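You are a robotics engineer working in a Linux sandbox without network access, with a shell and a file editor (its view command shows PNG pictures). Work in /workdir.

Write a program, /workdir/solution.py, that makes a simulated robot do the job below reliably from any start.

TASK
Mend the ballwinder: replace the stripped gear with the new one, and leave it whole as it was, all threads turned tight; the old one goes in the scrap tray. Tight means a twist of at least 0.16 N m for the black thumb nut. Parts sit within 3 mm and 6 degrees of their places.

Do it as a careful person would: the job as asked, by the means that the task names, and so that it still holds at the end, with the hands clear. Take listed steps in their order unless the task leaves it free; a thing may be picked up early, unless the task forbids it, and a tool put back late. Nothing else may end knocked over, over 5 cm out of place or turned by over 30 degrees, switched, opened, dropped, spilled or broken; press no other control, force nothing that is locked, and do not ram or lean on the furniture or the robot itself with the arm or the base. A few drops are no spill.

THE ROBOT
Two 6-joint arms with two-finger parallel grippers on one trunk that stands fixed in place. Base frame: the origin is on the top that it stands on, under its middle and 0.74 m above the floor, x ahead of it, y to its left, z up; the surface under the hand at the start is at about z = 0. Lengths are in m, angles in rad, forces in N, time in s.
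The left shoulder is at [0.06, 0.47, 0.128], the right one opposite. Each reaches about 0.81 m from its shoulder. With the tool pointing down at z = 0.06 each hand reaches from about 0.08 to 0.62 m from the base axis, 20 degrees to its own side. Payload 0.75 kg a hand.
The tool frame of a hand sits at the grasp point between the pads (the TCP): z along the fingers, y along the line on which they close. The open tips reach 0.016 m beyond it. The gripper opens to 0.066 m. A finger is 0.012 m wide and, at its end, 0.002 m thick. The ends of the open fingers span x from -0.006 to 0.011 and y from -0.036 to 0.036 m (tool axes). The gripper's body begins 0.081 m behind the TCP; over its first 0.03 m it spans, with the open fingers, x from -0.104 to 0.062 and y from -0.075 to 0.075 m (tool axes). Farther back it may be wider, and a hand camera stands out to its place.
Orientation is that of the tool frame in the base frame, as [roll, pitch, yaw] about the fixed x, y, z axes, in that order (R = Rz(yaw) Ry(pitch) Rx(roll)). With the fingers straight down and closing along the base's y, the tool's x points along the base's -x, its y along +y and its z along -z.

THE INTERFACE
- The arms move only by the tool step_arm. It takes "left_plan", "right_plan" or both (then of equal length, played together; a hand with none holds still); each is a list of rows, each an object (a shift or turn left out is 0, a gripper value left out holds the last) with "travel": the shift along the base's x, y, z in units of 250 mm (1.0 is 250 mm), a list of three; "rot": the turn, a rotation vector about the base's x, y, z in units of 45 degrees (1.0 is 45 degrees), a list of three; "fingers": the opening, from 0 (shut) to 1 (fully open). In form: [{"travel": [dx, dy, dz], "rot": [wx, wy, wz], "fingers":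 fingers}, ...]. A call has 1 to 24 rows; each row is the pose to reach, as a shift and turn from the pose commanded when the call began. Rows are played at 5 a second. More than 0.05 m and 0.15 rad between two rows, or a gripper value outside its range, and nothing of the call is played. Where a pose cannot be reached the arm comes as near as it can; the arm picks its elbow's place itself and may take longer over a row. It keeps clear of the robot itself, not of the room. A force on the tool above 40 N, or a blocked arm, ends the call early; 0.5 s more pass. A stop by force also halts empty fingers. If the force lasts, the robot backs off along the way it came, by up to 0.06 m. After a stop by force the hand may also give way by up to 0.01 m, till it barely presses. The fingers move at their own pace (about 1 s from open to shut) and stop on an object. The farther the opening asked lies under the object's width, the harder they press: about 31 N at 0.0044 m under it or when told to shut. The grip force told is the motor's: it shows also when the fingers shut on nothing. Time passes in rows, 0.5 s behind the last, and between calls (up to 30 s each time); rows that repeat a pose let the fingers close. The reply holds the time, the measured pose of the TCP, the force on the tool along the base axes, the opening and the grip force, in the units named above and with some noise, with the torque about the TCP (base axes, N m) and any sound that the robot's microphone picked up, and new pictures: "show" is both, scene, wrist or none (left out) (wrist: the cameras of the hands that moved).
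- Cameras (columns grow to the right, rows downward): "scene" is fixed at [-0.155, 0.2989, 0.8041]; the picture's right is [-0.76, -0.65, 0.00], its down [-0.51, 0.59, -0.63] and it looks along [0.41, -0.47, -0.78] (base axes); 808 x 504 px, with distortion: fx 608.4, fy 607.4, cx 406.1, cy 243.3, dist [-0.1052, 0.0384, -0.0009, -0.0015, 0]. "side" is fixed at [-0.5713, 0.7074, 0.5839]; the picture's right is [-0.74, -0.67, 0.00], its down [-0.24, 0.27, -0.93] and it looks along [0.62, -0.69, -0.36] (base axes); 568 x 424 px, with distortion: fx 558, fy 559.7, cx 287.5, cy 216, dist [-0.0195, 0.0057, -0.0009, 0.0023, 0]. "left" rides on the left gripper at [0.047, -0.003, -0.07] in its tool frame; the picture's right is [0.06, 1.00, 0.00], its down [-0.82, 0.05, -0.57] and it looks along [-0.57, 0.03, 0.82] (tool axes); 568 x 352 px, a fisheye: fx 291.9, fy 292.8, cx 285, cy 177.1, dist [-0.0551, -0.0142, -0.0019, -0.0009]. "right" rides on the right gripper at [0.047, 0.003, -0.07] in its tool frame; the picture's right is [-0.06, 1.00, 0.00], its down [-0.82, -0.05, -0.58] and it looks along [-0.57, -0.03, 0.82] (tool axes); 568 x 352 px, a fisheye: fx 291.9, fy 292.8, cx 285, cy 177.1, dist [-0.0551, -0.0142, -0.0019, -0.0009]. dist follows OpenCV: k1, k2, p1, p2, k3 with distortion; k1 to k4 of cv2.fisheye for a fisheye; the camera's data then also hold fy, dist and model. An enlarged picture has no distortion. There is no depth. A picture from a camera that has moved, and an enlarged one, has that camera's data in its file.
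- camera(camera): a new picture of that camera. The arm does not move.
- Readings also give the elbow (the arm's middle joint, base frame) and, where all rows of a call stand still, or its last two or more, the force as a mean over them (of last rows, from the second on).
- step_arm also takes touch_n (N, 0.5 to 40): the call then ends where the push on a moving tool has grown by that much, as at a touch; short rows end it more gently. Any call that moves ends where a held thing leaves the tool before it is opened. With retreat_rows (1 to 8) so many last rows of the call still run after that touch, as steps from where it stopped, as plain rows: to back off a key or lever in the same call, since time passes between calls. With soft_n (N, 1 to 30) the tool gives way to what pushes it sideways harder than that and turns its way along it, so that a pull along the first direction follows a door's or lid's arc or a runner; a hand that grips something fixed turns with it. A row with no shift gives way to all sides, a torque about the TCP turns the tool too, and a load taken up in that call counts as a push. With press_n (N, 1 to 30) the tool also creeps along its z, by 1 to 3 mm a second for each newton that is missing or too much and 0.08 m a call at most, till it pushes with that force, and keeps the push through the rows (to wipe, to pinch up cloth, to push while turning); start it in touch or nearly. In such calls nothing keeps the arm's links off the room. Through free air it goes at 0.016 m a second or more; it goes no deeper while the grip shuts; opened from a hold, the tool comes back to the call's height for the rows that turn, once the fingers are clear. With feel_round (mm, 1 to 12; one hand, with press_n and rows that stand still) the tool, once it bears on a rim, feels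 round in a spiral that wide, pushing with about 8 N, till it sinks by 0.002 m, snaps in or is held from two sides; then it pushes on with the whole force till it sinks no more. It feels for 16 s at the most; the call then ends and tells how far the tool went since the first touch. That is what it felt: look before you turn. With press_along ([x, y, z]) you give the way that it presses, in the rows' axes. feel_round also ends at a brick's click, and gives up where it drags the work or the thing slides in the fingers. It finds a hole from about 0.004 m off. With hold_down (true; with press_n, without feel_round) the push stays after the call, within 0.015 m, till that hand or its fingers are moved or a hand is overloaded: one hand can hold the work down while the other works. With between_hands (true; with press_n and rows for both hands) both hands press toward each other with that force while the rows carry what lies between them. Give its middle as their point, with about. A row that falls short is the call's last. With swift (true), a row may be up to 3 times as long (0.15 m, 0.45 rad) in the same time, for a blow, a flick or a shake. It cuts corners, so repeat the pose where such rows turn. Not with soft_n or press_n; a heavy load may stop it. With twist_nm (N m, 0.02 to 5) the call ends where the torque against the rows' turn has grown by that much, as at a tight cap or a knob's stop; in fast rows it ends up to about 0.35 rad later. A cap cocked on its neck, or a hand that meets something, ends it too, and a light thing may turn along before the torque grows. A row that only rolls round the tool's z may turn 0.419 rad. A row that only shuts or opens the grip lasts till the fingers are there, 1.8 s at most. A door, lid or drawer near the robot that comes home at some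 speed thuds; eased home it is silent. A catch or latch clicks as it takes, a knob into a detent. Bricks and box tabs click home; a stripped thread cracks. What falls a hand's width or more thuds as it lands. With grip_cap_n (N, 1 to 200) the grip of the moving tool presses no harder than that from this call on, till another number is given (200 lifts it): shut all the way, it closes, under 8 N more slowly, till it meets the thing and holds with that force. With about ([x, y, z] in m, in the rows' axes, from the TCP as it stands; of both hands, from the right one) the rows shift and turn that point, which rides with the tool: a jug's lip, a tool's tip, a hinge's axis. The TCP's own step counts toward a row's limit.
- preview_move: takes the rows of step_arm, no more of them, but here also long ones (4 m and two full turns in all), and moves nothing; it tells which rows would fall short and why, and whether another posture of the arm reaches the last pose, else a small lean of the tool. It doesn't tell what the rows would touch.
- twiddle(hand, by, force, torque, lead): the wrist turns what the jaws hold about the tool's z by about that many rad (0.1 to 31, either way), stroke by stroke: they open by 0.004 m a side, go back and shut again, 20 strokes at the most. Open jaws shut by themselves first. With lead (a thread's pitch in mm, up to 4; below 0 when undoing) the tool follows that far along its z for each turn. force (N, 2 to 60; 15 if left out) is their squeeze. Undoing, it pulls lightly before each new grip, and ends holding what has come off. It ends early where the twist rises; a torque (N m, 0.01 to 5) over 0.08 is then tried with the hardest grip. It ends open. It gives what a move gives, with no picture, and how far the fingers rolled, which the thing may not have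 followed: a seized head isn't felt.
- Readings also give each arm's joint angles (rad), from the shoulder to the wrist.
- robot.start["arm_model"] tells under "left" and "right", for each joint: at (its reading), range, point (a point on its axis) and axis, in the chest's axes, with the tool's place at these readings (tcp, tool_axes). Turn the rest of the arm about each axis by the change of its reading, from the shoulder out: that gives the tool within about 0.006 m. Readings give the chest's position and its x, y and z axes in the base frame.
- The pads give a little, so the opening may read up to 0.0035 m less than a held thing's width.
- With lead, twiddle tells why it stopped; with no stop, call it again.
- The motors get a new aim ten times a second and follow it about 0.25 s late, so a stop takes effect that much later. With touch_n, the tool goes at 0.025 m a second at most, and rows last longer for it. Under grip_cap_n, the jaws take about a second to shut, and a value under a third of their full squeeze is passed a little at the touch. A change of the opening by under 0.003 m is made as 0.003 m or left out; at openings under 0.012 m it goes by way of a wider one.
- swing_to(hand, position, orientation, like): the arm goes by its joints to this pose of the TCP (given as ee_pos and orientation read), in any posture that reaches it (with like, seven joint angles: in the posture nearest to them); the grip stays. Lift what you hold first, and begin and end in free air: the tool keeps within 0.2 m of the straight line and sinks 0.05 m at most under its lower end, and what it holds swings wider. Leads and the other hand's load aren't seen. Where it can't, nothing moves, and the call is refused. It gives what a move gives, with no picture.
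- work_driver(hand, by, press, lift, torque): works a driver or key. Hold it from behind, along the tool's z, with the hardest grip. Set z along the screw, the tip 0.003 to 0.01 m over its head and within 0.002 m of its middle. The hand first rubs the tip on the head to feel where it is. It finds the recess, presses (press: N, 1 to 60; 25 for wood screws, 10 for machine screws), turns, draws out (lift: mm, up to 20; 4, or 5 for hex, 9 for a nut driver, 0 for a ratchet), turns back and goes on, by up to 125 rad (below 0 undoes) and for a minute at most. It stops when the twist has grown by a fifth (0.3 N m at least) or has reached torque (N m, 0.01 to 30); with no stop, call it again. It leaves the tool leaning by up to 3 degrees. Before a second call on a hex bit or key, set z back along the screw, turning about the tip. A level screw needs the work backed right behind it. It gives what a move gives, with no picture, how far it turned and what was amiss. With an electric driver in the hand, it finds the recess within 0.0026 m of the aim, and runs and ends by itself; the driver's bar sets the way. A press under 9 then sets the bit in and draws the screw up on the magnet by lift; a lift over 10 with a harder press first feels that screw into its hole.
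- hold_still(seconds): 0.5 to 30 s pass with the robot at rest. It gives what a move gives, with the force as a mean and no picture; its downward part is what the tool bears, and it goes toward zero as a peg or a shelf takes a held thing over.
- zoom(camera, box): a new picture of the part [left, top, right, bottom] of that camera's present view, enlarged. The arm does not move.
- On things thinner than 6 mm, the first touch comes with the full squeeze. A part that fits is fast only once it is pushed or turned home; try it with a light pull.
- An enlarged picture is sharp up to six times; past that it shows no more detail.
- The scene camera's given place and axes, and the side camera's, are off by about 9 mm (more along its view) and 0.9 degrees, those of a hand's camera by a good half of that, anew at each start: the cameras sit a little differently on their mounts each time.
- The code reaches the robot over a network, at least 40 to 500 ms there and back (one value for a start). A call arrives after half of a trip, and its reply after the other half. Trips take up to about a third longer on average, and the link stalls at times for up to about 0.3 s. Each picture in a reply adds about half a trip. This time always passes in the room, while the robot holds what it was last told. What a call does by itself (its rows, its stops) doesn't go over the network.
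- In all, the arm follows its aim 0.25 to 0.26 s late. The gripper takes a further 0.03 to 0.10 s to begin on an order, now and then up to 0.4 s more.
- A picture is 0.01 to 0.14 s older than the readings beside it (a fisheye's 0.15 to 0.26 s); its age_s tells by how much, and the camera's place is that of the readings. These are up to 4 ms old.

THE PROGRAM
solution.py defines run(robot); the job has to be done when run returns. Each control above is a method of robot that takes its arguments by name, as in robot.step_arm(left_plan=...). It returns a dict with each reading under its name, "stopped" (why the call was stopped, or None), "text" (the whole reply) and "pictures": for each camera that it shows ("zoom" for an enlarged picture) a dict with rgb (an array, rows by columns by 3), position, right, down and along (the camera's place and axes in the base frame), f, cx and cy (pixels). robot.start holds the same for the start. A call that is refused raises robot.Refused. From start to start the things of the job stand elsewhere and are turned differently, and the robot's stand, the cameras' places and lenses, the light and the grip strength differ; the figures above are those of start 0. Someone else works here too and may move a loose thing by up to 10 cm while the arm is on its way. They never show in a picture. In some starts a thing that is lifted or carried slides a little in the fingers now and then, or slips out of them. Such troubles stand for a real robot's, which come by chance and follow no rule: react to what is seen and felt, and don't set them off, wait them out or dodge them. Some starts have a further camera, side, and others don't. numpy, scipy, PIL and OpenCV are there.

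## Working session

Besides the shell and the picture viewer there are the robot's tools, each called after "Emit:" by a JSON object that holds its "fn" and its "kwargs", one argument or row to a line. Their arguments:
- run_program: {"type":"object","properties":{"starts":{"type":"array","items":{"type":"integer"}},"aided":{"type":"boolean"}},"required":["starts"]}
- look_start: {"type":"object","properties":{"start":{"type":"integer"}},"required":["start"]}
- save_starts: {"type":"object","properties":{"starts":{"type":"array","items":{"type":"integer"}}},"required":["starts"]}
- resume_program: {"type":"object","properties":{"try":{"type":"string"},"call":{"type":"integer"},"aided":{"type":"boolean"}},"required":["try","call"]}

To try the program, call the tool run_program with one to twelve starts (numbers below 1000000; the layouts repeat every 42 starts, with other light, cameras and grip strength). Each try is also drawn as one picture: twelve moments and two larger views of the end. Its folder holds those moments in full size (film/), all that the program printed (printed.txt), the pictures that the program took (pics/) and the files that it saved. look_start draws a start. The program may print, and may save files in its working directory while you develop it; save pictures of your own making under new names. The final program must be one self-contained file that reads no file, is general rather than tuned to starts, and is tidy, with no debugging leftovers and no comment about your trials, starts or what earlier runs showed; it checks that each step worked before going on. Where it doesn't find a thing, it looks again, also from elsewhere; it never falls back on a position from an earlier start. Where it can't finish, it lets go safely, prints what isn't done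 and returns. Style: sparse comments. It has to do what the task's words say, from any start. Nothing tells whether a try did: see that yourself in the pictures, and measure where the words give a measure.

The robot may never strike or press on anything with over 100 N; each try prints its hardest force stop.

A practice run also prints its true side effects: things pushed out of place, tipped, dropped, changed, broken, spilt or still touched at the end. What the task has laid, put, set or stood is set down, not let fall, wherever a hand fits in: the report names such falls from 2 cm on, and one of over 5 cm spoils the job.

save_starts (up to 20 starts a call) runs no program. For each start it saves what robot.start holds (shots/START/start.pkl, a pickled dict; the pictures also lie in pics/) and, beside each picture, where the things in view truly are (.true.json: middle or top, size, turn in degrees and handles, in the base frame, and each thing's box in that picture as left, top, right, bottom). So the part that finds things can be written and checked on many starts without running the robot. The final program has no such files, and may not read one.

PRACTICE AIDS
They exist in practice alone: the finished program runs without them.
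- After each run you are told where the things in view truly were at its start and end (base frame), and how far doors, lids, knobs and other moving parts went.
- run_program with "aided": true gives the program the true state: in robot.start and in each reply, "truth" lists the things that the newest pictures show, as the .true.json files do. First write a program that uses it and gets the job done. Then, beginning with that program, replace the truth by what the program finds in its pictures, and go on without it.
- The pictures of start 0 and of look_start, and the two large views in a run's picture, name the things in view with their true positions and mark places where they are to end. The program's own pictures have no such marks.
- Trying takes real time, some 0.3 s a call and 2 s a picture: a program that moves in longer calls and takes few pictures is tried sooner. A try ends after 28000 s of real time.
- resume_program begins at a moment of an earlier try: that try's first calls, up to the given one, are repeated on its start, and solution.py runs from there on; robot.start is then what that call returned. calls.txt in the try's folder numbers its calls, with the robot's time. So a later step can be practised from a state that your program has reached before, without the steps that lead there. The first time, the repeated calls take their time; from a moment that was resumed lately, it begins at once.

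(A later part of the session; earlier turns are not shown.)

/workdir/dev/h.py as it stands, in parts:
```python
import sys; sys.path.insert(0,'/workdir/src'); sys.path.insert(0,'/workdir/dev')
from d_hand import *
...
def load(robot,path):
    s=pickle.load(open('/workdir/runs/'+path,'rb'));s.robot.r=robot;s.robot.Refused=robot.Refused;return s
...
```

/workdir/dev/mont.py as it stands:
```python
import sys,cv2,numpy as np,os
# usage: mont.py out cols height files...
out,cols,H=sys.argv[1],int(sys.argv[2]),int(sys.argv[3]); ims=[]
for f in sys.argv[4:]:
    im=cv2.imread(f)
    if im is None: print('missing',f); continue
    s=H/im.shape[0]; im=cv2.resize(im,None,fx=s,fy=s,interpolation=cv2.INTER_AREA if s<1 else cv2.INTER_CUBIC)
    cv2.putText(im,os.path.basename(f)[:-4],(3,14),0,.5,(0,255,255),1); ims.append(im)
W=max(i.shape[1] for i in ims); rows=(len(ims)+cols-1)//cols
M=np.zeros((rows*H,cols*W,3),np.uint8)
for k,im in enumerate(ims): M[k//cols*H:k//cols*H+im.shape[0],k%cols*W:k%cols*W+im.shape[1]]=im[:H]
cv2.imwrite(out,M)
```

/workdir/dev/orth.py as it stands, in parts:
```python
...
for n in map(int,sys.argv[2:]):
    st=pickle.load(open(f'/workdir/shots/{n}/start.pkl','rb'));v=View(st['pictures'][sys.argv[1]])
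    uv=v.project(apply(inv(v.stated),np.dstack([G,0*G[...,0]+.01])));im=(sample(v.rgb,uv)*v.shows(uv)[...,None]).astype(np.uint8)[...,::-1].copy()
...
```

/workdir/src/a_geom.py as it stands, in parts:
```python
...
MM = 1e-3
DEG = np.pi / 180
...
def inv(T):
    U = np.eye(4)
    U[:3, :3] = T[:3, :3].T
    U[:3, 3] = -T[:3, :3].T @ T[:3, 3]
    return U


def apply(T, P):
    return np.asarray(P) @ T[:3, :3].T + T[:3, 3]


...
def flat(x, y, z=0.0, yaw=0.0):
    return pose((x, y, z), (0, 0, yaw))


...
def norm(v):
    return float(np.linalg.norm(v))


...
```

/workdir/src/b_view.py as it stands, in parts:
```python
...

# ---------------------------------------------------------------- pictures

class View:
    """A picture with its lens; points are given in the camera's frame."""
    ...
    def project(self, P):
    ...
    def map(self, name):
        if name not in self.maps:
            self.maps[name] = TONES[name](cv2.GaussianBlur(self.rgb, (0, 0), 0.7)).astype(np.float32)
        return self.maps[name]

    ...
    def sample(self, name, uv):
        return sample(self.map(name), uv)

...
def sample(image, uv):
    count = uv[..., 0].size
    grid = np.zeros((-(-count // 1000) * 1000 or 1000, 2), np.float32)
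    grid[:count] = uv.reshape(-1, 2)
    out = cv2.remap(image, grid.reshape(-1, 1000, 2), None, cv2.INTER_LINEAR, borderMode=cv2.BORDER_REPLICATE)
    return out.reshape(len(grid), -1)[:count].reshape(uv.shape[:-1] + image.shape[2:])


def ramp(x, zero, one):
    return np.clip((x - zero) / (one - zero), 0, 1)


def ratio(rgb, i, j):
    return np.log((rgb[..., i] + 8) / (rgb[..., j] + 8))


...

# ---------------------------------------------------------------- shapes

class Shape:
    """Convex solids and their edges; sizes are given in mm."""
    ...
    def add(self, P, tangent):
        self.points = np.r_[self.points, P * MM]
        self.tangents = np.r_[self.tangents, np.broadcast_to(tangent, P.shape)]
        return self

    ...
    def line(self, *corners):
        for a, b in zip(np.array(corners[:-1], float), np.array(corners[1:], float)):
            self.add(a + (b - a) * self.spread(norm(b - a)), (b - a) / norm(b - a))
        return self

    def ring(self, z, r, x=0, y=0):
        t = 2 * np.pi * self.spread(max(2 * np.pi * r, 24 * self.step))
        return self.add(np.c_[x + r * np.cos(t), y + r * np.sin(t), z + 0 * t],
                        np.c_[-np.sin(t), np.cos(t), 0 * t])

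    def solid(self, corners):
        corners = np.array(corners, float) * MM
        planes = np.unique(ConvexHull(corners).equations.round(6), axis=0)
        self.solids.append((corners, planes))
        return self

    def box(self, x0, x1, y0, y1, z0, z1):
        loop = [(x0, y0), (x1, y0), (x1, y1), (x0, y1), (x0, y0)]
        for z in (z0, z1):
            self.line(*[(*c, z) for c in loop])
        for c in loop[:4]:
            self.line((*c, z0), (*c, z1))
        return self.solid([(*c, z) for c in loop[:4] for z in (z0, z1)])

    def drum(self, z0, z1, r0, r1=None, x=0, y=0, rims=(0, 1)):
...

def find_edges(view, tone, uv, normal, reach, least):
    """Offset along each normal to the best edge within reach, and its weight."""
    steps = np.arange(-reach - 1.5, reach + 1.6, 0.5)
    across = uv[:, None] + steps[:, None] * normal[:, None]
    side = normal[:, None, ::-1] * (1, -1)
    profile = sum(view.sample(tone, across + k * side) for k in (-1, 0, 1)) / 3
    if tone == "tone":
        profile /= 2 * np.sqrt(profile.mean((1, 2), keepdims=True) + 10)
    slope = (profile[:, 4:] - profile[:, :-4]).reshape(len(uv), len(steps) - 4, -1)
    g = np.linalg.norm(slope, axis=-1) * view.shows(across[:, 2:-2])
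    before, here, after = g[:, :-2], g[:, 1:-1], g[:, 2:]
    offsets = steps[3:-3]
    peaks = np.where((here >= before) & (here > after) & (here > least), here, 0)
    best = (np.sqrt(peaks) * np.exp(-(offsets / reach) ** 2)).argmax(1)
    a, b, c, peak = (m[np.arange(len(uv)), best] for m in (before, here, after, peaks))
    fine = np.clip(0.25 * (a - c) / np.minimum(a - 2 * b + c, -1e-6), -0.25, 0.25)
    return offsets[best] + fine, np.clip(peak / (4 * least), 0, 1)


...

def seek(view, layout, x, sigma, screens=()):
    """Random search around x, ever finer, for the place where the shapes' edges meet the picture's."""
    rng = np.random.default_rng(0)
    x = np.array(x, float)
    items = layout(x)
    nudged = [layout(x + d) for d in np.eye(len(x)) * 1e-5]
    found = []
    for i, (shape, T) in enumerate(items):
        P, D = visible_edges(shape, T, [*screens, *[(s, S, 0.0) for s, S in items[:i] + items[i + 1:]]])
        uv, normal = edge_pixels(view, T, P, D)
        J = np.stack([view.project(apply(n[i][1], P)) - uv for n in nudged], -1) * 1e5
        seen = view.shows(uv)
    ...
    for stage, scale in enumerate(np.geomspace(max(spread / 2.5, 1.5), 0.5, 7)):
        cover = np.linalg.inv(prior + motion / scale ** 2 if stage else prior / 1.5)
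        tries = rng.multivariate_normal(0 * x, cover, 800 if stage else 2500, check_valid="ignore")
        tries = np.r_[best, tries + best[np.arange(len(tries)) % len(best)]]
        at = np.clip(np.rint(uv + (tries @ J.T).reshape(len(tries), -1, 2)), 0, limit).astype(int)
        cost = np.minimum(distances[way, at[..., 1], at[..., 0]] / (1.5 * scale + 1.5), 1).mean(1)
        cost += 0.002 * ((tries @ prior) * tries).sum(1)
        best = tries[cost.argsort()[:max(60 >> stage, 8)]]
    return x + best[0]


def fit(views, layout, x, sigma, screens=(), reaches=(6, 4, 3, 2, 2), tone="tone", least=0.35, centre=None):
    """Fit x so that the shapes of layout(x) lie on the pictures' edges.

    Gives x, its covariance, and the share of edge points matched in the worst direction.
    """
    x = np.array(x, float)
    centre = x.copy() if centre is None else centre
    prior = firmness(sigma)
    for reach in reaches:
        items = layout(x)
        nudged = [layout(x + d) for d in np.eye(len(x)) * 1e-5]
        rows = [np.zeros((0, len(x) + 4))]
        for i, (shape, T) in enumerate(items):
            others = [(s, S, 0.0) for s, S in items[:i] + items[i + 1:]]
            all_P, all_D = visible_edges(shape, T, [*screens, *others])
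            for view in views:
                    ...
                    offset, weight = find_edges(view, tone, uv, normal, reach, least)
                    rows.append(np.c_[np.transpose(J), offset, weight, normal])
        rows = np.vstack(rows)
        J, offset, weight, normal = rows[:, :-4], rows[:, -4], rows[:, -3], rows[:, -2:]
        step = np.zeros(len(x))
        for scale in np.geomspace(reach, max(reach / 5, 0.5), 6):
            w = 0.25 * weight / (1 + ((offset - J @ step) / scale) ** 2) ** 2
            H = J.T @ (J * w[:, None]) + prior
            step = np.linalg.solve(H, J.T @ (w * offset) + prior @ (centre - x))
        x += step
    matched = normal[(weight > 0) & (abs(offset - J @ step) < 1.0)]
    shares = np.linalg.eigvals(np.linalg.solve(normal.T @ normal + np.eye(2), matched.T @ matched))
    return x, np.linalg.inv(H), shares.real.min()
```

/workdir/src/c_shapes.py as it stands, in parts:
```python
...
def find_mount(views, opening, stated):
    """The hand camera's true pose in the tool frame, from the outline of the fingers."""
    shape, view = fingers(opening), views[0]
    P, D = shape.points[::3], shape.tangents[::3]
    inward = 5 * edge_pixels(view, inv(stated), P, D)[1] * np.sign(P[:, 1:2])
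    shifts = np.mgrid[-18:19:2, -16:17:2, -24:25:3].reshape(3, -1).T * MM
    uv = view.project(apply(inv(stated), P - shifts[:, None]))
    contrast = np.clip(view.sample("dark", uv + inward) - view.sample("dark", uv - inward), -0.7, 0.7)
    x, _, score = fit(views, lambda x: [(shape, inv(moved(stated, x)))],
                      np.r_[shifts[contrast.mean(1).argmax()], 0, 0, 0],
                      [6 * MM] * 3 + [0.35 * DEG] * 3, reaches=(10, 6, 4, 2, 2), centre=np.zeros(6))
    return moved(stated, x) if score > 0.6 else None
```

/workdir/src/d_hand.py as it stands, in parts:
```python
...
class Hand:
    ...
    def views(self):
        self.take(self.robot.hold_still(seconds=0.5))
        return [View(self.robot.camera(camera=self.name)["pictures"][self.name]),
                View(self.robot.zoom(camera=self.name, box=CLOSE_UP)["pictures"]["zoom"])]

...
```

Emit:
{"fn": "run_program", "kwargs": {
  "starts": [3,5,12,22,28,35],
  "aided": true
}}

```text
start 3: the program ran to its end; ended at 11 s after 7 calls; force stops 0; side effects: none; picture: runs/021_start3/film.png
truly, at the start (base frame, m): large drive gear middle [0.14, 0.097, 0.035], turned -90.0 degrees; spindle pinion middle [0.14, 0.009, 0.035], turned -90.0 degrees; new gear middle [0.034, -0.158, 0.01], turned -20.0 degrees; bridge plate middle [0.14, 0.05, 0.042], turned -90.0 degrees; black thumb nut middle [0.14, 0.15, 0.052], turned -90.0 degrees; black thumb nut middle [0.14, -0.05, 0.052], turned -90.0 degrees; ballwinder crank middle [0.119, 0.097, 0.073], turned -90.0 degrees; winding cone middle [0.14, 0.009, 0.094], turned -90.0 degrees; stripped gear middle [0.14, 0.041, 0.028], turned -90.0 degrees; scrap tray top [0.172, -0.243, 0.004], turned -173.0 degrees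; leaflet middle [0.394, 0.01, 0.133], turned -103.0 degrees; scrap tray middle [0.172, -0.243, 0.013], turned -173.0 degrees; ballwinder base middle [0.14, 0.05, 0.029], turned -90.0 degrees
truly, at the end (base frame, m): large drive gear middle [0.14, 0.097, 0.035], turned -90.0 degrees; spindle pinion middle [0.14, 0.009, 0.035], turned -90.0 degrees; new gear middle [0.034, -0.158, 0.01], turned -20.0 degrees; bridge plate middle [0.14, 0.05, 0.042], turned -90.0 degrees; black thumb nut middle [0.14, 0.15, 0.052], turned -90.0 degrees; black thumb nut middle [0.14, -0.05, 0.052], turned -90.0 degrees; ballwinder crank middle [0.119, 0.097, 0.073], turned -90.0 degrees; winding cone middle [0.14, 0.009, 0.094], turned -90.0 degrees; stripped gear middle [0.14, 0.041, 0.028], turned -90.0 degrees; scrap tray top [0.172, -0.243, 0.004], turned -173.0 degrees; scrap tray middle [0.172, -0.243, 0.013], turned -173.0 degrees; ballwinder base middle [0.14, 0.05, 0.029], turned -90.0 degrees; leaflet middle [0.394, 0.01, 0.133], turned -103.0 degrees
211 221

start 5: the program ran to its end; ended at 9 s after 7 calls; force stops 0; side effects: none; picture: runs/021_start5/film.png
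truly, at the start (base frame, m): large drive gear middle [0.14, 0.097, 0.035], turned -90.0 degrees; spindle pinion middle [0.14, 0.009, 0.035], turned -90.0 degrees; new gear middle [0.104, -0.134, 0.01], turned -67.0 degrees; bridge plate middle [0.14, 0.05, 0.042], turned -90.0 degrees; black thumb nut middle [0.14, 0.15, 0.052], turned -90.0 degrees; black thumb nut middle [0.14, -0.05, 0.052], turned -90.0 degrees; ballwinder crank middle [0.119, 0.097, 0.073], turned -90.0 degrees; winding cone middle [0.14, 0.009, 0.094], turned -90.0 degrees; stripped gear middle [0.14, 0.041, 0.028], turned -90.0 degrees; scrap tray top [0.233, -0.199, 0.004], turned -79.0 degrees; leaflet middle [0.346, 0.116, 0.133], turned -86.0 degrees; scrap tray middle [0.233, -0.199, 0.013], turned -79.0 degrees; ballwinder base middle [0.14, 0.05, 0.029], turned -90.0 degrees
truly, at the end (base frame, m): large drive gear middle [0.14, 0.097, 0.035], turned -90.0 degrees; spindle pinion middle [0.14, 0.009, 0.035], turned -90.0 degrees; new gear middle [0.104, -0.134, 0.01], turned -67.0 degrees; bridge plate middle [0.14, 0.05, 0.042], turned -90.0 degrees; black thumb nut middle [0.14, 0.15, 0.052], turned -90.0 degrees; black thumb nut middle [0.14, -0.05, 0.052], turned -90.0 degrees; ballwinder crank middle [0.119, 0.097, 0.073], turned -90.0 degrees; winding cone middle [0.14, 0.009, 0.094], turned -90.0 degrees; stripped gear middle [0.14, 0.041, 0.028], turned -90.0 degrees; scrap tray top [0.233, -0.199, 0.004], turned -79.0 degrees; scrap tray middle [0.233, -0.199, 0.013], turned -79.0 degrees; leaflet middle [0.346, 0.116, 0.133], turned -86.0 degrees; ballwinder base middle [0.14, 0.05, 0.029], turned -90.0 degrees
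193 203

start 12: the program ran to its end; ended at 12 s after 7 calls; force stops 0; side effects: none; picture: runs/021_start12/film.png
truly, at the start (base frame, m): large drive gear middle [0.14, 0.097, 0.035], turned -90.0 degrees; spindle pinion middle [0.14, 0.009, 0.035], turned -90.0 degrees; new gear middle [-0.002, -0.089, 0.01], turned -161.0 degrees; bridge plate middle [0.14, 0.05, 0.042], turned -90.0 degrees; black thumb nut middle [0.14, 0.15, 0.052], turned -90.0 degrees; black thumb nut middle [0.14, -0.05, 0.052], turned -90.0 degrees; ballwinder crank middle [0.119, 0.097, 0.073], turned -90.0 degrees; winding cone middle [0.14, 0.009, 0.094], turned -90.0 degrees; stripped gear middle [0.14, 0.041, 0.028], turned -90.0 degrees; scrap tray top [0.305, -0.284, 0.004], turned -105.0 degrees; leaflet middle [0.36, 0.124, 0.133], turned -73.0 degrees; scrap tray middle [0.305, -0.284, 0.013], turned -105.0 degrees; ballwinder base middle [0.14, 0.05, 0.029], turned -90.0 degrees
truly, at the end (base frame, m): large drive gear middle [0.14, 0.097, 0.035], turned -90.0 degrees; spindle pinion middle [0.14, 0.009, 0.035], turned -90.0 degrees; new gear middle [-0.002, -0.089, 0.01], turned -161.0 degrees; bridge plate middle [0.14, 0.05, 0.042], turned -90.0 degrees; black thumb nut middle [0.14, 0.15, 0.052], turned -90.0 degrees; black thumb nut middle [0.14, -0.05, 0.052], turned -90.0 degrees; ballwinder crank middle [0.119, 0.097, 0.073], turned -90.0 degrees; winding cone middle [0.14, 0.009, 0.094], turned -90.0 degrees; stripped gear middle [0.14, 0.041, 0.028], turned -90.0 degrees; scrap tray top [0.305, -0.284, 0.004], turned -105.0 degrees; scrap tray middle [0.305, -0.284, 0.013], turned -105.0 degrees; leaflet middle [0.36, 0.124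, 0.133], turned -73.0 degrees; ballwinder base middle [0.14, 0.05, 0.029], turned -90.0 degrees
193 204

start 22: the program ran to its end; ended at 9 s after 7 calls; force stops 0; side effects: none; picture: runs/021_start22/film.png
truly, at the start (base frame, m): large drive gear middle [0.11, -0.147, 0.035], turned 90.0 degrees; spindle pinion middle [0.11, -0.059, 0.035], turned 90.0 degrees; new gear middle [0.162, 0.06, 0.01], turned 35.0 degrees; bridge plate middle [0.11, -0.1, 0.042], turned 90.0 degrees; black thumb nut middle [0.11, -0.2, 0.052], turned 90.0 degrees; black thumb nut middle [0.11, 0.0, 0.052], turned 90.0 degrees; ballwinder crank middle [0.131, -0.147, 0.073], turned 90.0 degrees; winding cone middle [0.11, -0.059, 0.094], turned 90.0 degrees; stripped gear middle [0.11, -0.091, 0.028], turned 90.0 degrees; scrap tray top [0.209, 0.235, 0.004], turned 73.0 degrees; ballwinder base middle [0.11, -0.1, 0.029], turned 90.0 degrees; scrap tray middle [0.209, 0.235, 0.013], turned 73.0 degrees
truly, at the end (base frame, m): large drive gear middle [0.11, -0.147, 0.035], turned 90.0 degrees; spindle pinion middle [0.11, -0.059, 0.035], turned 90.0 degrees; new gear middle [0.162, 0.06, 0.01], turned 35.0 degrees; bridge plate middle [0.11, -0.1, 0.042], turned 90.0 degrees; black thumb nut middle [0.11, -0.2, 0.052], turned 90.0 degrees; black thumb nut middle [0.11, 0.0, 0.052], turned 90.0 degrees; ballwinder crank middle [0.131, -0.147, 0.073], turned 90.0 degrees; winding cone middle [0.11, -0.059, 0.094], turned 90.0 degrees; stripped gear middle [0.11, -0.091, 0.028], turned 90.0 degrees; scrap tray top [0.209, 0.235, 0.004], turned 73.0 degrees; scrap tray middle [0.209, 0.235, 0.013], turned 73.0 degrees; ballwinder base middle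 [0.11, -0.1, 0.029], turned 90.0 degrees; leaflet middle [-0.193, -0.06, 0.133], turned 94.0 degrees
191 201

start 28: the program ran to its end; ended at 9 s after 7 calls; force stops 0; side effects: none; picture: runs/021_start28/film.png
truly, at the start (base frame, m): large drive gear middle [0.14, 0.097, 0.035], turned -90.0 degrees; spindle pinion middle [0.14, 0.009, 0.035], turned -90.0 degrees; new gear middle [0.036, -0.139, 0.01], turned -10.0 degrees; bridge plate middle [0.14, 0.05, 0.042], turned -90.0 degrees; black thumb nut middle [0.14, 0.15, 0.052], turned -90.0 degrees; black thumb nut middle [0.14, -0.05, 0.052], turned -90.0 degrees; ballwinder crank middle [0.119, 0.097, 0.073], turned -90.0 degrees; winding cone middle [0.14, 0.009, 0.094], turned -90.0 degrees; stripped gear middle [0.14, 0.041, 0.028], turned -90.0 degrees; scrap tray top [0.175, -0.258, 0.004], turned -87.0 degrees; leaflet middle [0.445, 0.082, 0.133], turned -76.0 degrees; scrap tray middle [0.175, -0.258, 0.013], turned -87.0 degrees; ballwinder base middle [0.14, 0.05, 0.029], turned -90.0 degrees
truly, at the end (base frame, m): large drive gear middle [0.14, 0.097, 0.035], turned -90.0 degrees; spindle pinion middle [0.14, 0.009, 0.035], turned -90.0 degrees; new gear middle [0.036, -0.139, 0.01], turned -10.0 degrees; bridge plate middle [0.14, 0.05, 0.042], turned -90.0 degrees; black thumb nut middle [0.14, 0.15, 0.052], turned -90.0 degrees; black thumb nut middle [0.14, -0.05, 0.052], turned -90.0 degrees; ballwinder crank middle [0.119, 0.097, 0.073], turned -90.0 degrees; winding cone middle [0.14, 0.009, 0.094], turned -90.0 degrees; stripped gear middle [0.14, 0.041, 0.028], turned -90.0 degrees; scrap tray top [0.175, -0.258, 0.004], turned -87.0 degrees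; scrap tray middle [0.175, -0.258, 0.013], turned -87.0 degrees; ballwinder base middle [0.14, 0.05, 0.029], turned -90.0 degrees; leaflet middle [0.445, 0.082, 0.133], turned -76.0 degrees
214 222

start 35: the program ran to its end; ended at 9 s after 7 calls; force stops 0; side effects: none; picture: runs/021_start35/film.png
truly, at the start (base frame, m): large drive gear middle [0.11, -0.147, 0.035], turned 90.0 degrees; spindle pinion middle [0.11, -0.059, 0.035], turned 90.0 degrees; new gear middle [0.249, -0.006, 0.01], turned 31.0 degrees; bridge plate middle [0.11, -0.1, 0.042], turned 90.0 degrees; black thumb nut middle [0.11, -0.2, 0.052], turned 90.0 degrees; black thumb nut middle [0.11, 0.0, 0.052], turned 90.0 degrees; ballwinder crank middle [0.131, -0.147, 0.073], turned 90.0 degrees; winding cone middle [0.11, -0.059, 0.094], turned 90.0 degrees; stripped gear middle [0.11, -0.091, 0.028], turned 90.0 degrees; scrap tray top [0.047, 0.232, 0.004], turned -147.0 degrees; ballwinder base middle [0.11, -0.1, 0.029], turned 90.0 degrees
truly, at the end (base frame, m): large drive gear middle [0.11, -0.147, 0.035], turned 90.0 degrees; spindle pinion middle [0.11, -0.059, 0.035], turned 90.0 degrees; new gear middle [0.249, -0.006, 0.01], turned 31.0 degrees; bridge plate middle [0.11, -0.1, 0.042], turned 90.0 degrees; black thumb nut middle [0.11, -0.2, 0.052], turned 90.0 degrees; black thumb nut middle [0.11, 0.0, 0.052], turned 90.0 degrees; ballwinder crank middle [0.131, -0.147, 0.073], turned 90.0 degrees; winding cone middle [0.11, -0.059, 0.094], turned 90.0 degrees; stripped gear middle [0.11, -0.091, 0.028], turned 90.0 degrees; scrap tray top [0.047, 0.232, 0.004], turned -147.0 degrees; scrap tray middle [0.047, 0.232, 0.013],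 turned -147.0 degrees; ballwinder base middle [0.11, -0.1, 0.029], turned 90.0 degrees
191 203
```

```bash
cd /workdir && python3 dev/mont.py dev/a.png 4 260 $(for n in 3 5 12 22 28 35; do ls runs/021_start$n/pics/00[1-9]_{left,right}.png; done)
```

```text
(no output)
```

View /workdir/dev/a.png

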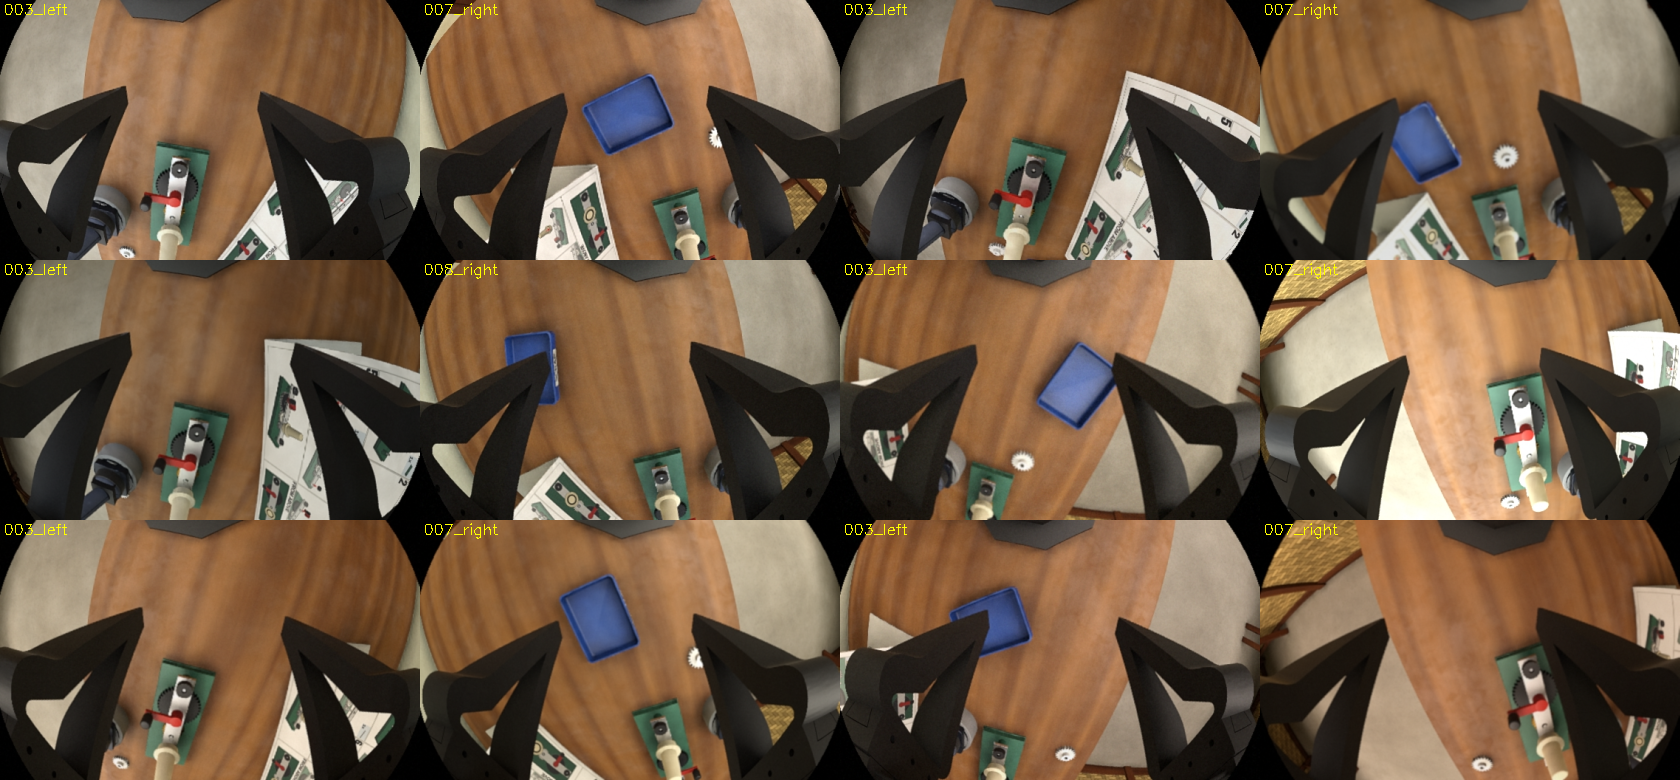

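```bash
cd /workdir && cp -r src dev/src_old && python3 - <<'E'
import re
s=open('src/b_view.py').read()
s=s.replace('''            self.maps[name] = TONES[name](cv2.GaussianBlur(self.rgb, (0, 0), 0.7)).astype(np.float32)
''','''            self.maps[name] = TONES[name](self).astype(np.float32)
''')
a=s.index('def ratio(');b=s.index('# ---------------------------------------------------------------- shapes')
s=s[:a]+'''def ratio(view, i, j):
    return view.map("log")[..., i] - view.map("log")[..., j]


def lightness(view):
    """Logarithm of each channel against the green of the table's wood."""
    wood = view.map("wood") > 0.5
    return view.map("log") - np.median(view.map("log")[wood | ~wood.any(), 1])


TONES = {
    "tone": lambda v: cv2.GaussianBlur(v.rgb, (0, 0), 0.7),
    "log": lambda v: np.log(v.map("tone") + 8),
    "dark": lambda v: -np.log(v.map("tone").max(-1) + 15),
    "red": lambda v: ramp(ratio(v, 0, 1) - ratio(v, 1, 2), 0.45, 0.7),
    "yellow": lambda v: ramp(ratio(v, 1, 2) - ratio(v, 0, 1), 0.45, 0.75) * ramp(ratio(v, 0, 1), 0.0, 0.1),
    "green": lambda v: ramp(ratio(v, 1, 0), 0.0, 0.2) * ramp(ratio(v, 1, 2), -0.25, -0.1),
    "blue": lambda v: ramp(ratio(v, 2, 0), 0.25, 0.5) * ramp(ratio(v, 2, 1), 0.1, 0.3),
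    "wood": lambda v: ramp(ratio(v, 0, 1), 0.17, 0.27) * (1 - v.map("red")) * (1 - v.map("yellow")),
    "plain": lambda v: (1 - ramp(ratio(v, 0, 1), 0.17, 0.27)) * (1 - v.map("green")) * (1 - v.map("blue")),
    "pale": lambda v: v.map("plain") * ramp(lightness(v)[..., 1], -0.3, 0.1),
    "black": lambda v: ramp(lightness(v).max(-1), -0.1, -0.45) * (1 - v.map("green")) * (1 - v.map("blue")),
}


'''+s[b:]
s=s.replace('def find_edges(view, tone, uv, normal, reach, least):','def find_edges(view, uv, normal, reach, least=0.35):')
s=s.replace('''view.sample(tone, across + k * side) for k in (-1, 0, 1)) / 3
    if tone == "tone":
        profile /=''','''view.sample("tone", across + k * side) for k in (-1, 0, 1)) / 3
    profile /=''')
s=s.replace('''    slope = (profile[:, 4:] - profile[:, :-4]).reshape(len(uv), len(steps) - 4, -1)
    g = np.linalg.norm(slope, axis=-1)''','''    g = np.linalg.norm(profile[:, 4:] - profile[:, :-4], axis=-1)''')
s=s.replace('reaches=(6, 4, 3, 2, 2), tone="tone", least=0.35, centre=None):','reaches=(4, 3, 2, 2)):')
s=s.replace('    centre = x.copy() if centre is None else centre\n','').replace('+ prior @ (centre - x)','- prior @ x').replace('find_edges(view, tone, uv, normal, reach, least)','find_edges(view, uv, normal, reach)')
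s=s.replace('def seek(view, layout, x, sigma, screens=()):','def seek(view, layout, sigma, screens=()):').replace('''    rng = np.random.default_rng(0)
    x = np.array(x, float)''','''    rng = np.random.default_rng(0)
    x = np.zeros(len(sigma))''').replace('return x + best[0]','return best[0]').replace('Random search around x, ever','Random search, ever')
s+='''

def outline(view, items, size=None, origin=(0, 0)):
    mask = np.zeros(size or view.rgb.shape[:2], np.uint8)
    for shape, T, *_ in items:
        for corners, _ in shape.solids:
            uv = view.project(apply(T, corners)) - origin
            cv2.fillConvexPoly(mask, cv2.convexHull(np.int32(uv * 16)), 1, shift=4)
    return mask


def grown(mask, pixels):
    return cv2.dilate(mask, cv2.getStructuringElement(cv2.MORPH_ELLIPSE, (2 * pixels + 1,) * 2))


CELL = 4 * MM
GRID = np.moveaxis(np.mgrid[-0.2:0.6:CELL, -0.52:0.52:CELL, 0:1][..., 0], 0, -1)


class Sight:
    """Pictures from one place, and the shapes that stand in their way."""

    def __init__(self, views, camera, screens=()):
        self.views, self.view, self.camera, self.screens = views, views[0], camera, list(screens)

    def pixels(self, P):
        return self.view.project(apply(inv(self.camera), P))

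    def hiding(self, parts):
        return self.screens + [(p.shape, inv(self.camera) @ p.pose, p.blur) for p in parts]

    def open_pixels(self, parts=()):
        return self.view.map("lit") * (1 - grown(outline(self.view, self.hiding(parts)), 2))

    def plan(self, tone):
        """A tone as it lies on the table."""
        return sample(self.view.map(tone) * self.open_pixels(), self.pixels(GRID))

    def spot(self, part, rests, others, near=None, within=1.0):
        """Poses at which the part's outline encloses its colour, best first, with their contrast."""
        known = self.open_pixels(others)
        image = (self.view.map(part.tone) - 0.5 * self.view.map("wood")) * known
        middle = np.mean([apply(T, part.middle) for T in rests], 0) * (0, 0, 1)
        plan = sample(image, self.pixels(GRID + middle))
        scale = part.width / CELL / 3
        blobs = cv2.GaussianBlur(plan, (0, 0), scale) - cv2.GaussianBlur(plan, (0, 0), 2.5 * scale)
        blobs *= cv2.GaussianBlur(np.maximum(plan, 0), (0, 0), scale)
        if near is not None:
            blobs *= np.linalg.norm(GRID[..., :2] - near[:2], axis=-1) < within
        blobs *= blobs == grown(blobs, int(3 * scale))
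        found = []
        for cell in np.argsort(-blobs, None)[:min(6, (blobs > 0.02).sum())]:
            seed = GRID.reshape(-1, 3)[cell]
            tries = [pose((seed - apply(T, part.middle)) * (1, 1, 0)) @ T for T in rests]
            tries = sorted((self.slide(part, T, image, known) for T in tries), key=lambda m: -m[0])
            found += [self.slide(part, T, image, known) for _, T in tries[:4]]
        return sorted(found, key=lambda m: -m[0])

    def slide(self, part, T, image, known):
        uv = self.pixels(apply(T, part.corners))
        low, span = np.int32(uv.min(0)), np.int32(np.ptp(uv, axis=0)) + 2
        rim, reach = int(2 + 0.15 * span.min()), int(0.6 * span.max())
        if span.max() > 600:
            return 0.0, T
        inside = outline(self.view, [(part.shape, inv(self.camera) @ T)], tuple(span[::-1] + 2 * rim), low - rim)
        shift = np.c_[np.eye(2), rim + reach - low]
        crops = [cv2.warpAffine(m, shift, (span + 2 * (rim + reach)).tolist()) for m in (image, known)]
        contrast = 0
        for sign, mask in ((1, inside), (-1, grown(inside, rim) - inside)):
            total, seen = (cv2.matchTemplate(m, np.float32(mask / max(mask.sum(), 1)), cv2.TM_CCORR) for m in crops)
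            contrast += sign * total / np.maximum(seen, 0.7)
        _, best, _, at = cv2.minMaxLoc(contrast)
        here, *beside = self.pixels(apply(T, part.middle) + np.eye(3, k=-1) * MM)
        step = np.linalg.lstsq(np.transpose(beside - here), np.subtract(at, reach), rcond=None)[0] * MM
        return best, pose((*step, 0)) @ T

    def match(self, part, T, sigma, others, frame=None):
        """Refine a pose on the part's edges; sigma is in the axes of frame. Gives the score and the pose."""
        frame = T if frame is None else frame
        to_camera, local, screens = inv(self.camera) @ frame, inv(frame) @ T, self.hiding(others)
        layout = lambda x: [(part.shape, to_camera @ pose(x[:3], x[3:]) @ local)]
        x, _, score = fit(self.views, layout, seek(self.view, layout, sigma, screens), sigma, screens)
        return score, frame @ pose(x[:3], x[3:]) @ local
'''
open('src/b_view.py','w').write(s)
s=open('src/c_shapes.py').read()
s=s.replace('reaches=(10, 6, 4, 2, 2), centre=np.zeros(6))','reaches=(10, 6, 4, 2, 2))')
s+='''

# ---------------------------------------------------------------- parts

class Part:
    """A thing whose origin is on its axis at its foot, and which rides on a parent: a hand, the winder or none.

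    home is its seat on the winder, tips the height of the fingertips on it,
    and entry the height over the seat at which it meets its pins.
    """

    def __init__(self, name, tone, shape, width, home=(0, 0), tips=0, entry=0, headings=None):
        self.name, self.tone, self.shape, self.headings = name, tone, shape, headings
        self.width, self.tips, self.entry = width * MM, tips * MM, entry * MM
        self.home = flat(home[0] * MM, 0, home[1] * MM)
        self.corners = np.vstack([corners for corners, _ in shape.solids])
        self.middle = (self.corners.min(0) + self.corners.max(0)) / 2
        self.parent, self.local = None, None

    @property
    def pose(self):
        return self.parent.pose @ self.local if self.parent else self.local

    @property
    def blur(self):
        return 0.0 if isinstance(self.parent, Winder) else 1.5 * MM

    def place(self, T, parent):
        self.parent, self.local = parent, inv(parent.pose) @ T if parent else T


class Winder:
    def __init__(self, belief):
        self.belief, self.block = belief, belief.add([10 * MM, 10 * MM, 2 * DEG])

    @property
    def pose(self):
        x, y, yaw = self.belief.mean[self.block]
        return flat(x, y, 0, yaw)


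def disc(z0, z1, r, x=0):
    return [(x + r * np.cos(a), r * np.sin(a), z) for z in (z0, z1) for a in np.arange(20) * np.pi / 10]


def base_shape():
    shape = Shape(2).box(-118, 118, -46, 46, 0, 3.2).box(-116.3, 116.3, -44.5, 44.5, 3.2, 16.6)
    for x in (-100, 100):
        shape.drum(17, 39, 7.8, x=x).drum(39, 57, 2.8, x=x, rims=(1,))
    return shape.solid(disc(17, 28, 39, -47)).solid(disc(17, 28, 15, 41))


def gear_shape(teeth):
    shape = Shape(1).drum(10, 20, 7).ring(20, 3.5).solid(disc(0, 10, 20))
    for turn in np.arange(teeth) * 18:
        shape.line(*[(r * np.cos((turn + a) * DEG), r * np.sin((turn + a) * DEG), 10)
                     for a, r in ((-6, 17.5), (-2, 22), (2, 22), (6, 17.5))])
    return shape


def make_parts():
    nut = Shape(1).drum(3, 14.6, 12.2).ring(14.6, 3.2)
    cone = Shape().drum(0, 13, 19.2, rims=(0,)).drum(13, 18, 24.2).drum(18, 89, 16.2, 12.7, rims=(1,))
    crank = Shape().drum(0, 20.7, 9.9).box(-6.7, 6.7, -49.7, 0, 16, 20.6).drum(20.7, 45, 8.1, y=-43, rims=())
    plate = Shape().box(-114, 114, -14, 14, 0, 6)
    return [Part("base", "green", base_shape(), 92),
            Part("tray", "blue", Shape(3).box(-60, 60, -45, 45, 0, 25), 90),
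            Part("cone", "pale", cone, 26, (41, 49), 66, 14),
            Part("crank", "red", crank, 19, (-47, 49), 4, 14, [-90]),
            Part("nut by the crank", "black", nut, 23, (-100, 45), 3.5, 12),
            Part("nut by the cone", "black", nut, 23, (100, 45), 3.5, 12),
            Part("bridge", "pale", plate, 27, (0, 39), 0.5, 24, [0, 180]),
            Part("stripped gear", "yellow", gear_shape(0), 38, (9, 18), 3, 27),
            Part("new gear", "pale", gear_shape(20), 38, (9, 18), 3, 27)]
'''
open('src/c_shapes.py','w').write(s)
E
cat > dev/t_spot.py <<'E'
import sys; sys.path.insert(0,'/workdir/src')
from c_shapes import *
import pickle,json,time
P={p.name:p for p in make_parts()}
for n in range(int(sys.argv[1]),int(sys.argv[2])):
    st=pickle.load(open(f'/workdir/shots/{n}/start.pkl','rb'));tr={}
    for c in ('scene','side'):
        for t in json.load(open(f'/workdir/shots/{n}/pics/000_{c}.true.json'))['things']:
            if 'centre' in t: tr[t['name']]=t
    o='%2d'%n
    for c in ('scene','side'):
        v=View(st['pictures'][c]);s=Sight([v],v.stated);o+=' |'
        for name,tn,ny in (('base','ballwinder base',12),('tray','scrap tray',8),('new gear','new gear',1)):
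            F=s.spot(P[name],[flat(0,0,0,a*np.pi/ny) for a in range(ny)],[])
            e=[norm(T[:2,3]-tr[tn]['centre'][:2]) if tn in tr else 1 for q,T in F];lim=.045 if c=='scene' else .09
            o+=' %.2f/%.2f'%(max([q for (q,T),d in zip(F,e) if d<lim],default=0),max([q for (q,T),d in zip(F,e) if d>=lim],default=0))
    print(o.replace('0.','.'))
E
time (python3 dev/t_spot.py 0 20 > /tmp/a & python3 dev/t_spot.py 20 42 > /tmp/b; wait; cat /tmp/a /tmp/b)
```

```text
 0 | .94/.41 1.24/.00 1.34/.72 | .87/.41 .86/.00 .00/.86
 1 | .91/.50 .91/.00 1.28/.94 | .89/.26 1.14/.00 1.16/.53
 2 | .91/.45 1.26/.00 1.36/.70 | .83/.37 .68/.00 1.39/.62
 3 | .85/.52 1.21/.00 1.35/.87 | .92/.42 .86/.00 1.07/.61
 4 | .83/.47 1.05/.00 1.38/.89 | .88/.57 1.02/.27 .79/.93
 5 | .94/.66 1.10/.00 1.33/.64 | .84/.52 1.01/.00 .00/.61
 6 | .96/.47 .89/.00 1.09/.93 | .96/.50 .77/.00 1.26/.89
 7 | .72/.75 1.38/.00 1.31/.70 | .85/.70 .67/.00 .00/.83
 8 | .67/.56 1.10/.00 1.09/.82 | .92/.43 1.29/.00 1.23/.88
 9 | .78/.33 .60/.00 1.30/.81 | .90/.42 .93/.00 1.31/.84
10 | .83/.50 .74/.00 1.18/.63 | .87/.40 1.06/.00 1.34/.67
11 | .89/.40 1.17/.00 1.36/.72 | .79/.37 1.24/.00 1.33/.69
12 | .94/.46 .00/1.25 1.02/.93 | .89/.41 .61/.00 .97/.66
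13 | .77/.50 1.36/.00 1.36/.88 | .72/.00 1.25/.00 1.29/.74
14 | .87/.46 1.26/.00 1.23/.89 | .95/.00 1.19/.00 1.23/.94
15 | .85/.44 1.35/.00 1.35/.71 | .91/.39 .94/.00 .52/.65
16 | .98/.51 1.31/.00 1.25/.91 | .77/.23 1.03/.00 .00/.78
17 | .98/.57 1.17/.18 1.31/.88 | .82/.40 1.14/.00 1.34/.90
18 | .97/.53 1.34/.00 1.20/.62 | .73/.50 .83/.00 1.31/.64
19 | .93/.45 1.26/.00 1.36/.83 | .80/.53 .68/.00 1.34/.64
20 | .93/.49 .99/.00 1.29/.91 | .96/.55 .78/.00 .98/.75
21 | .92/.53 .29/.00 1.31/.66 | .79/.35 1.20/.00 1.26/.90
22 | .77/.00 .93/.00 .00/.72 | .81/.42 1.27/.00 1.29/.84
23 | .86/.60 1.28/.00 1.31/.68 | .88/.51 1.00/.00 .00/.85
24 | .85/.27 1.13/.00 1.33/.69 | .97/.45 1.28/.00 .54/.80
25 | .93/.50 1.29/.00 1.33/.74 | .75/.00 1.09/.00 .00/.72
26 | .81/.53 1.29/.00 1.24/.62 | .75/.36 1.23/.00 1.34/1.01
27 | .92/.46 1.33/.00 1.34/.70 | .72/.00 1.06/.00 1.29/.69
28 | .93/.40 1.29/.00 1.19/.78 | .82/.39 .95/.00 1.36/.76
29 | .89/.42 1.18/.00 1.36/1.01 | .88/.48 .91/.00 .00/.88
30 | .79/.50 1.25/.00 1.33/.67 | .80/.42 .79/.00 .00/.73
31 | .78/.27 1.32/.00 1.32/.65 | .85/.38 .69/.00 1.34/.61
32 | .91/.54 1.25/.00 1.32/.67 | .67/.70 .74/.00 1.38/.78
33 | .84/.49 1.30/.00 1.34/.86 | .73/.74 1.08/.00 1.35/.69
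34 | .00/.90 .00/1.32 1.37/.71 | .00/.93 .00/1.14 1.21/.80
35 | .81/.49 .00/.68 1.29/.67 | .60/.48 .00/1.10 1.22/.86
36 | .75/.44 1.26/.00 1.37/.88 | .67/.51 .88/.00 1.31/.83
37 | .76/.54 1.20/.00 1.36/.68 | .67/.59 .90/.00 1.33/.77
38 | .93/.48 1.29/.00 1.33/.67 | .88/.38 .88/.00 .85/.78
39 | .87/.50 1.20/.00 1.23/.93 | .69/.30 1.08/.00 1.23/.93
40 | .90/.47 1.26/.00 1.36/.67 | .88/.47 .50/.00 .00/.84
41 | .89/.34 1.25/.00 1.35/.66 | .76/.49 1.06/.20 1.29/.69
real	0m27.718s
user	0m52.533s
sys	0m0.391s
```

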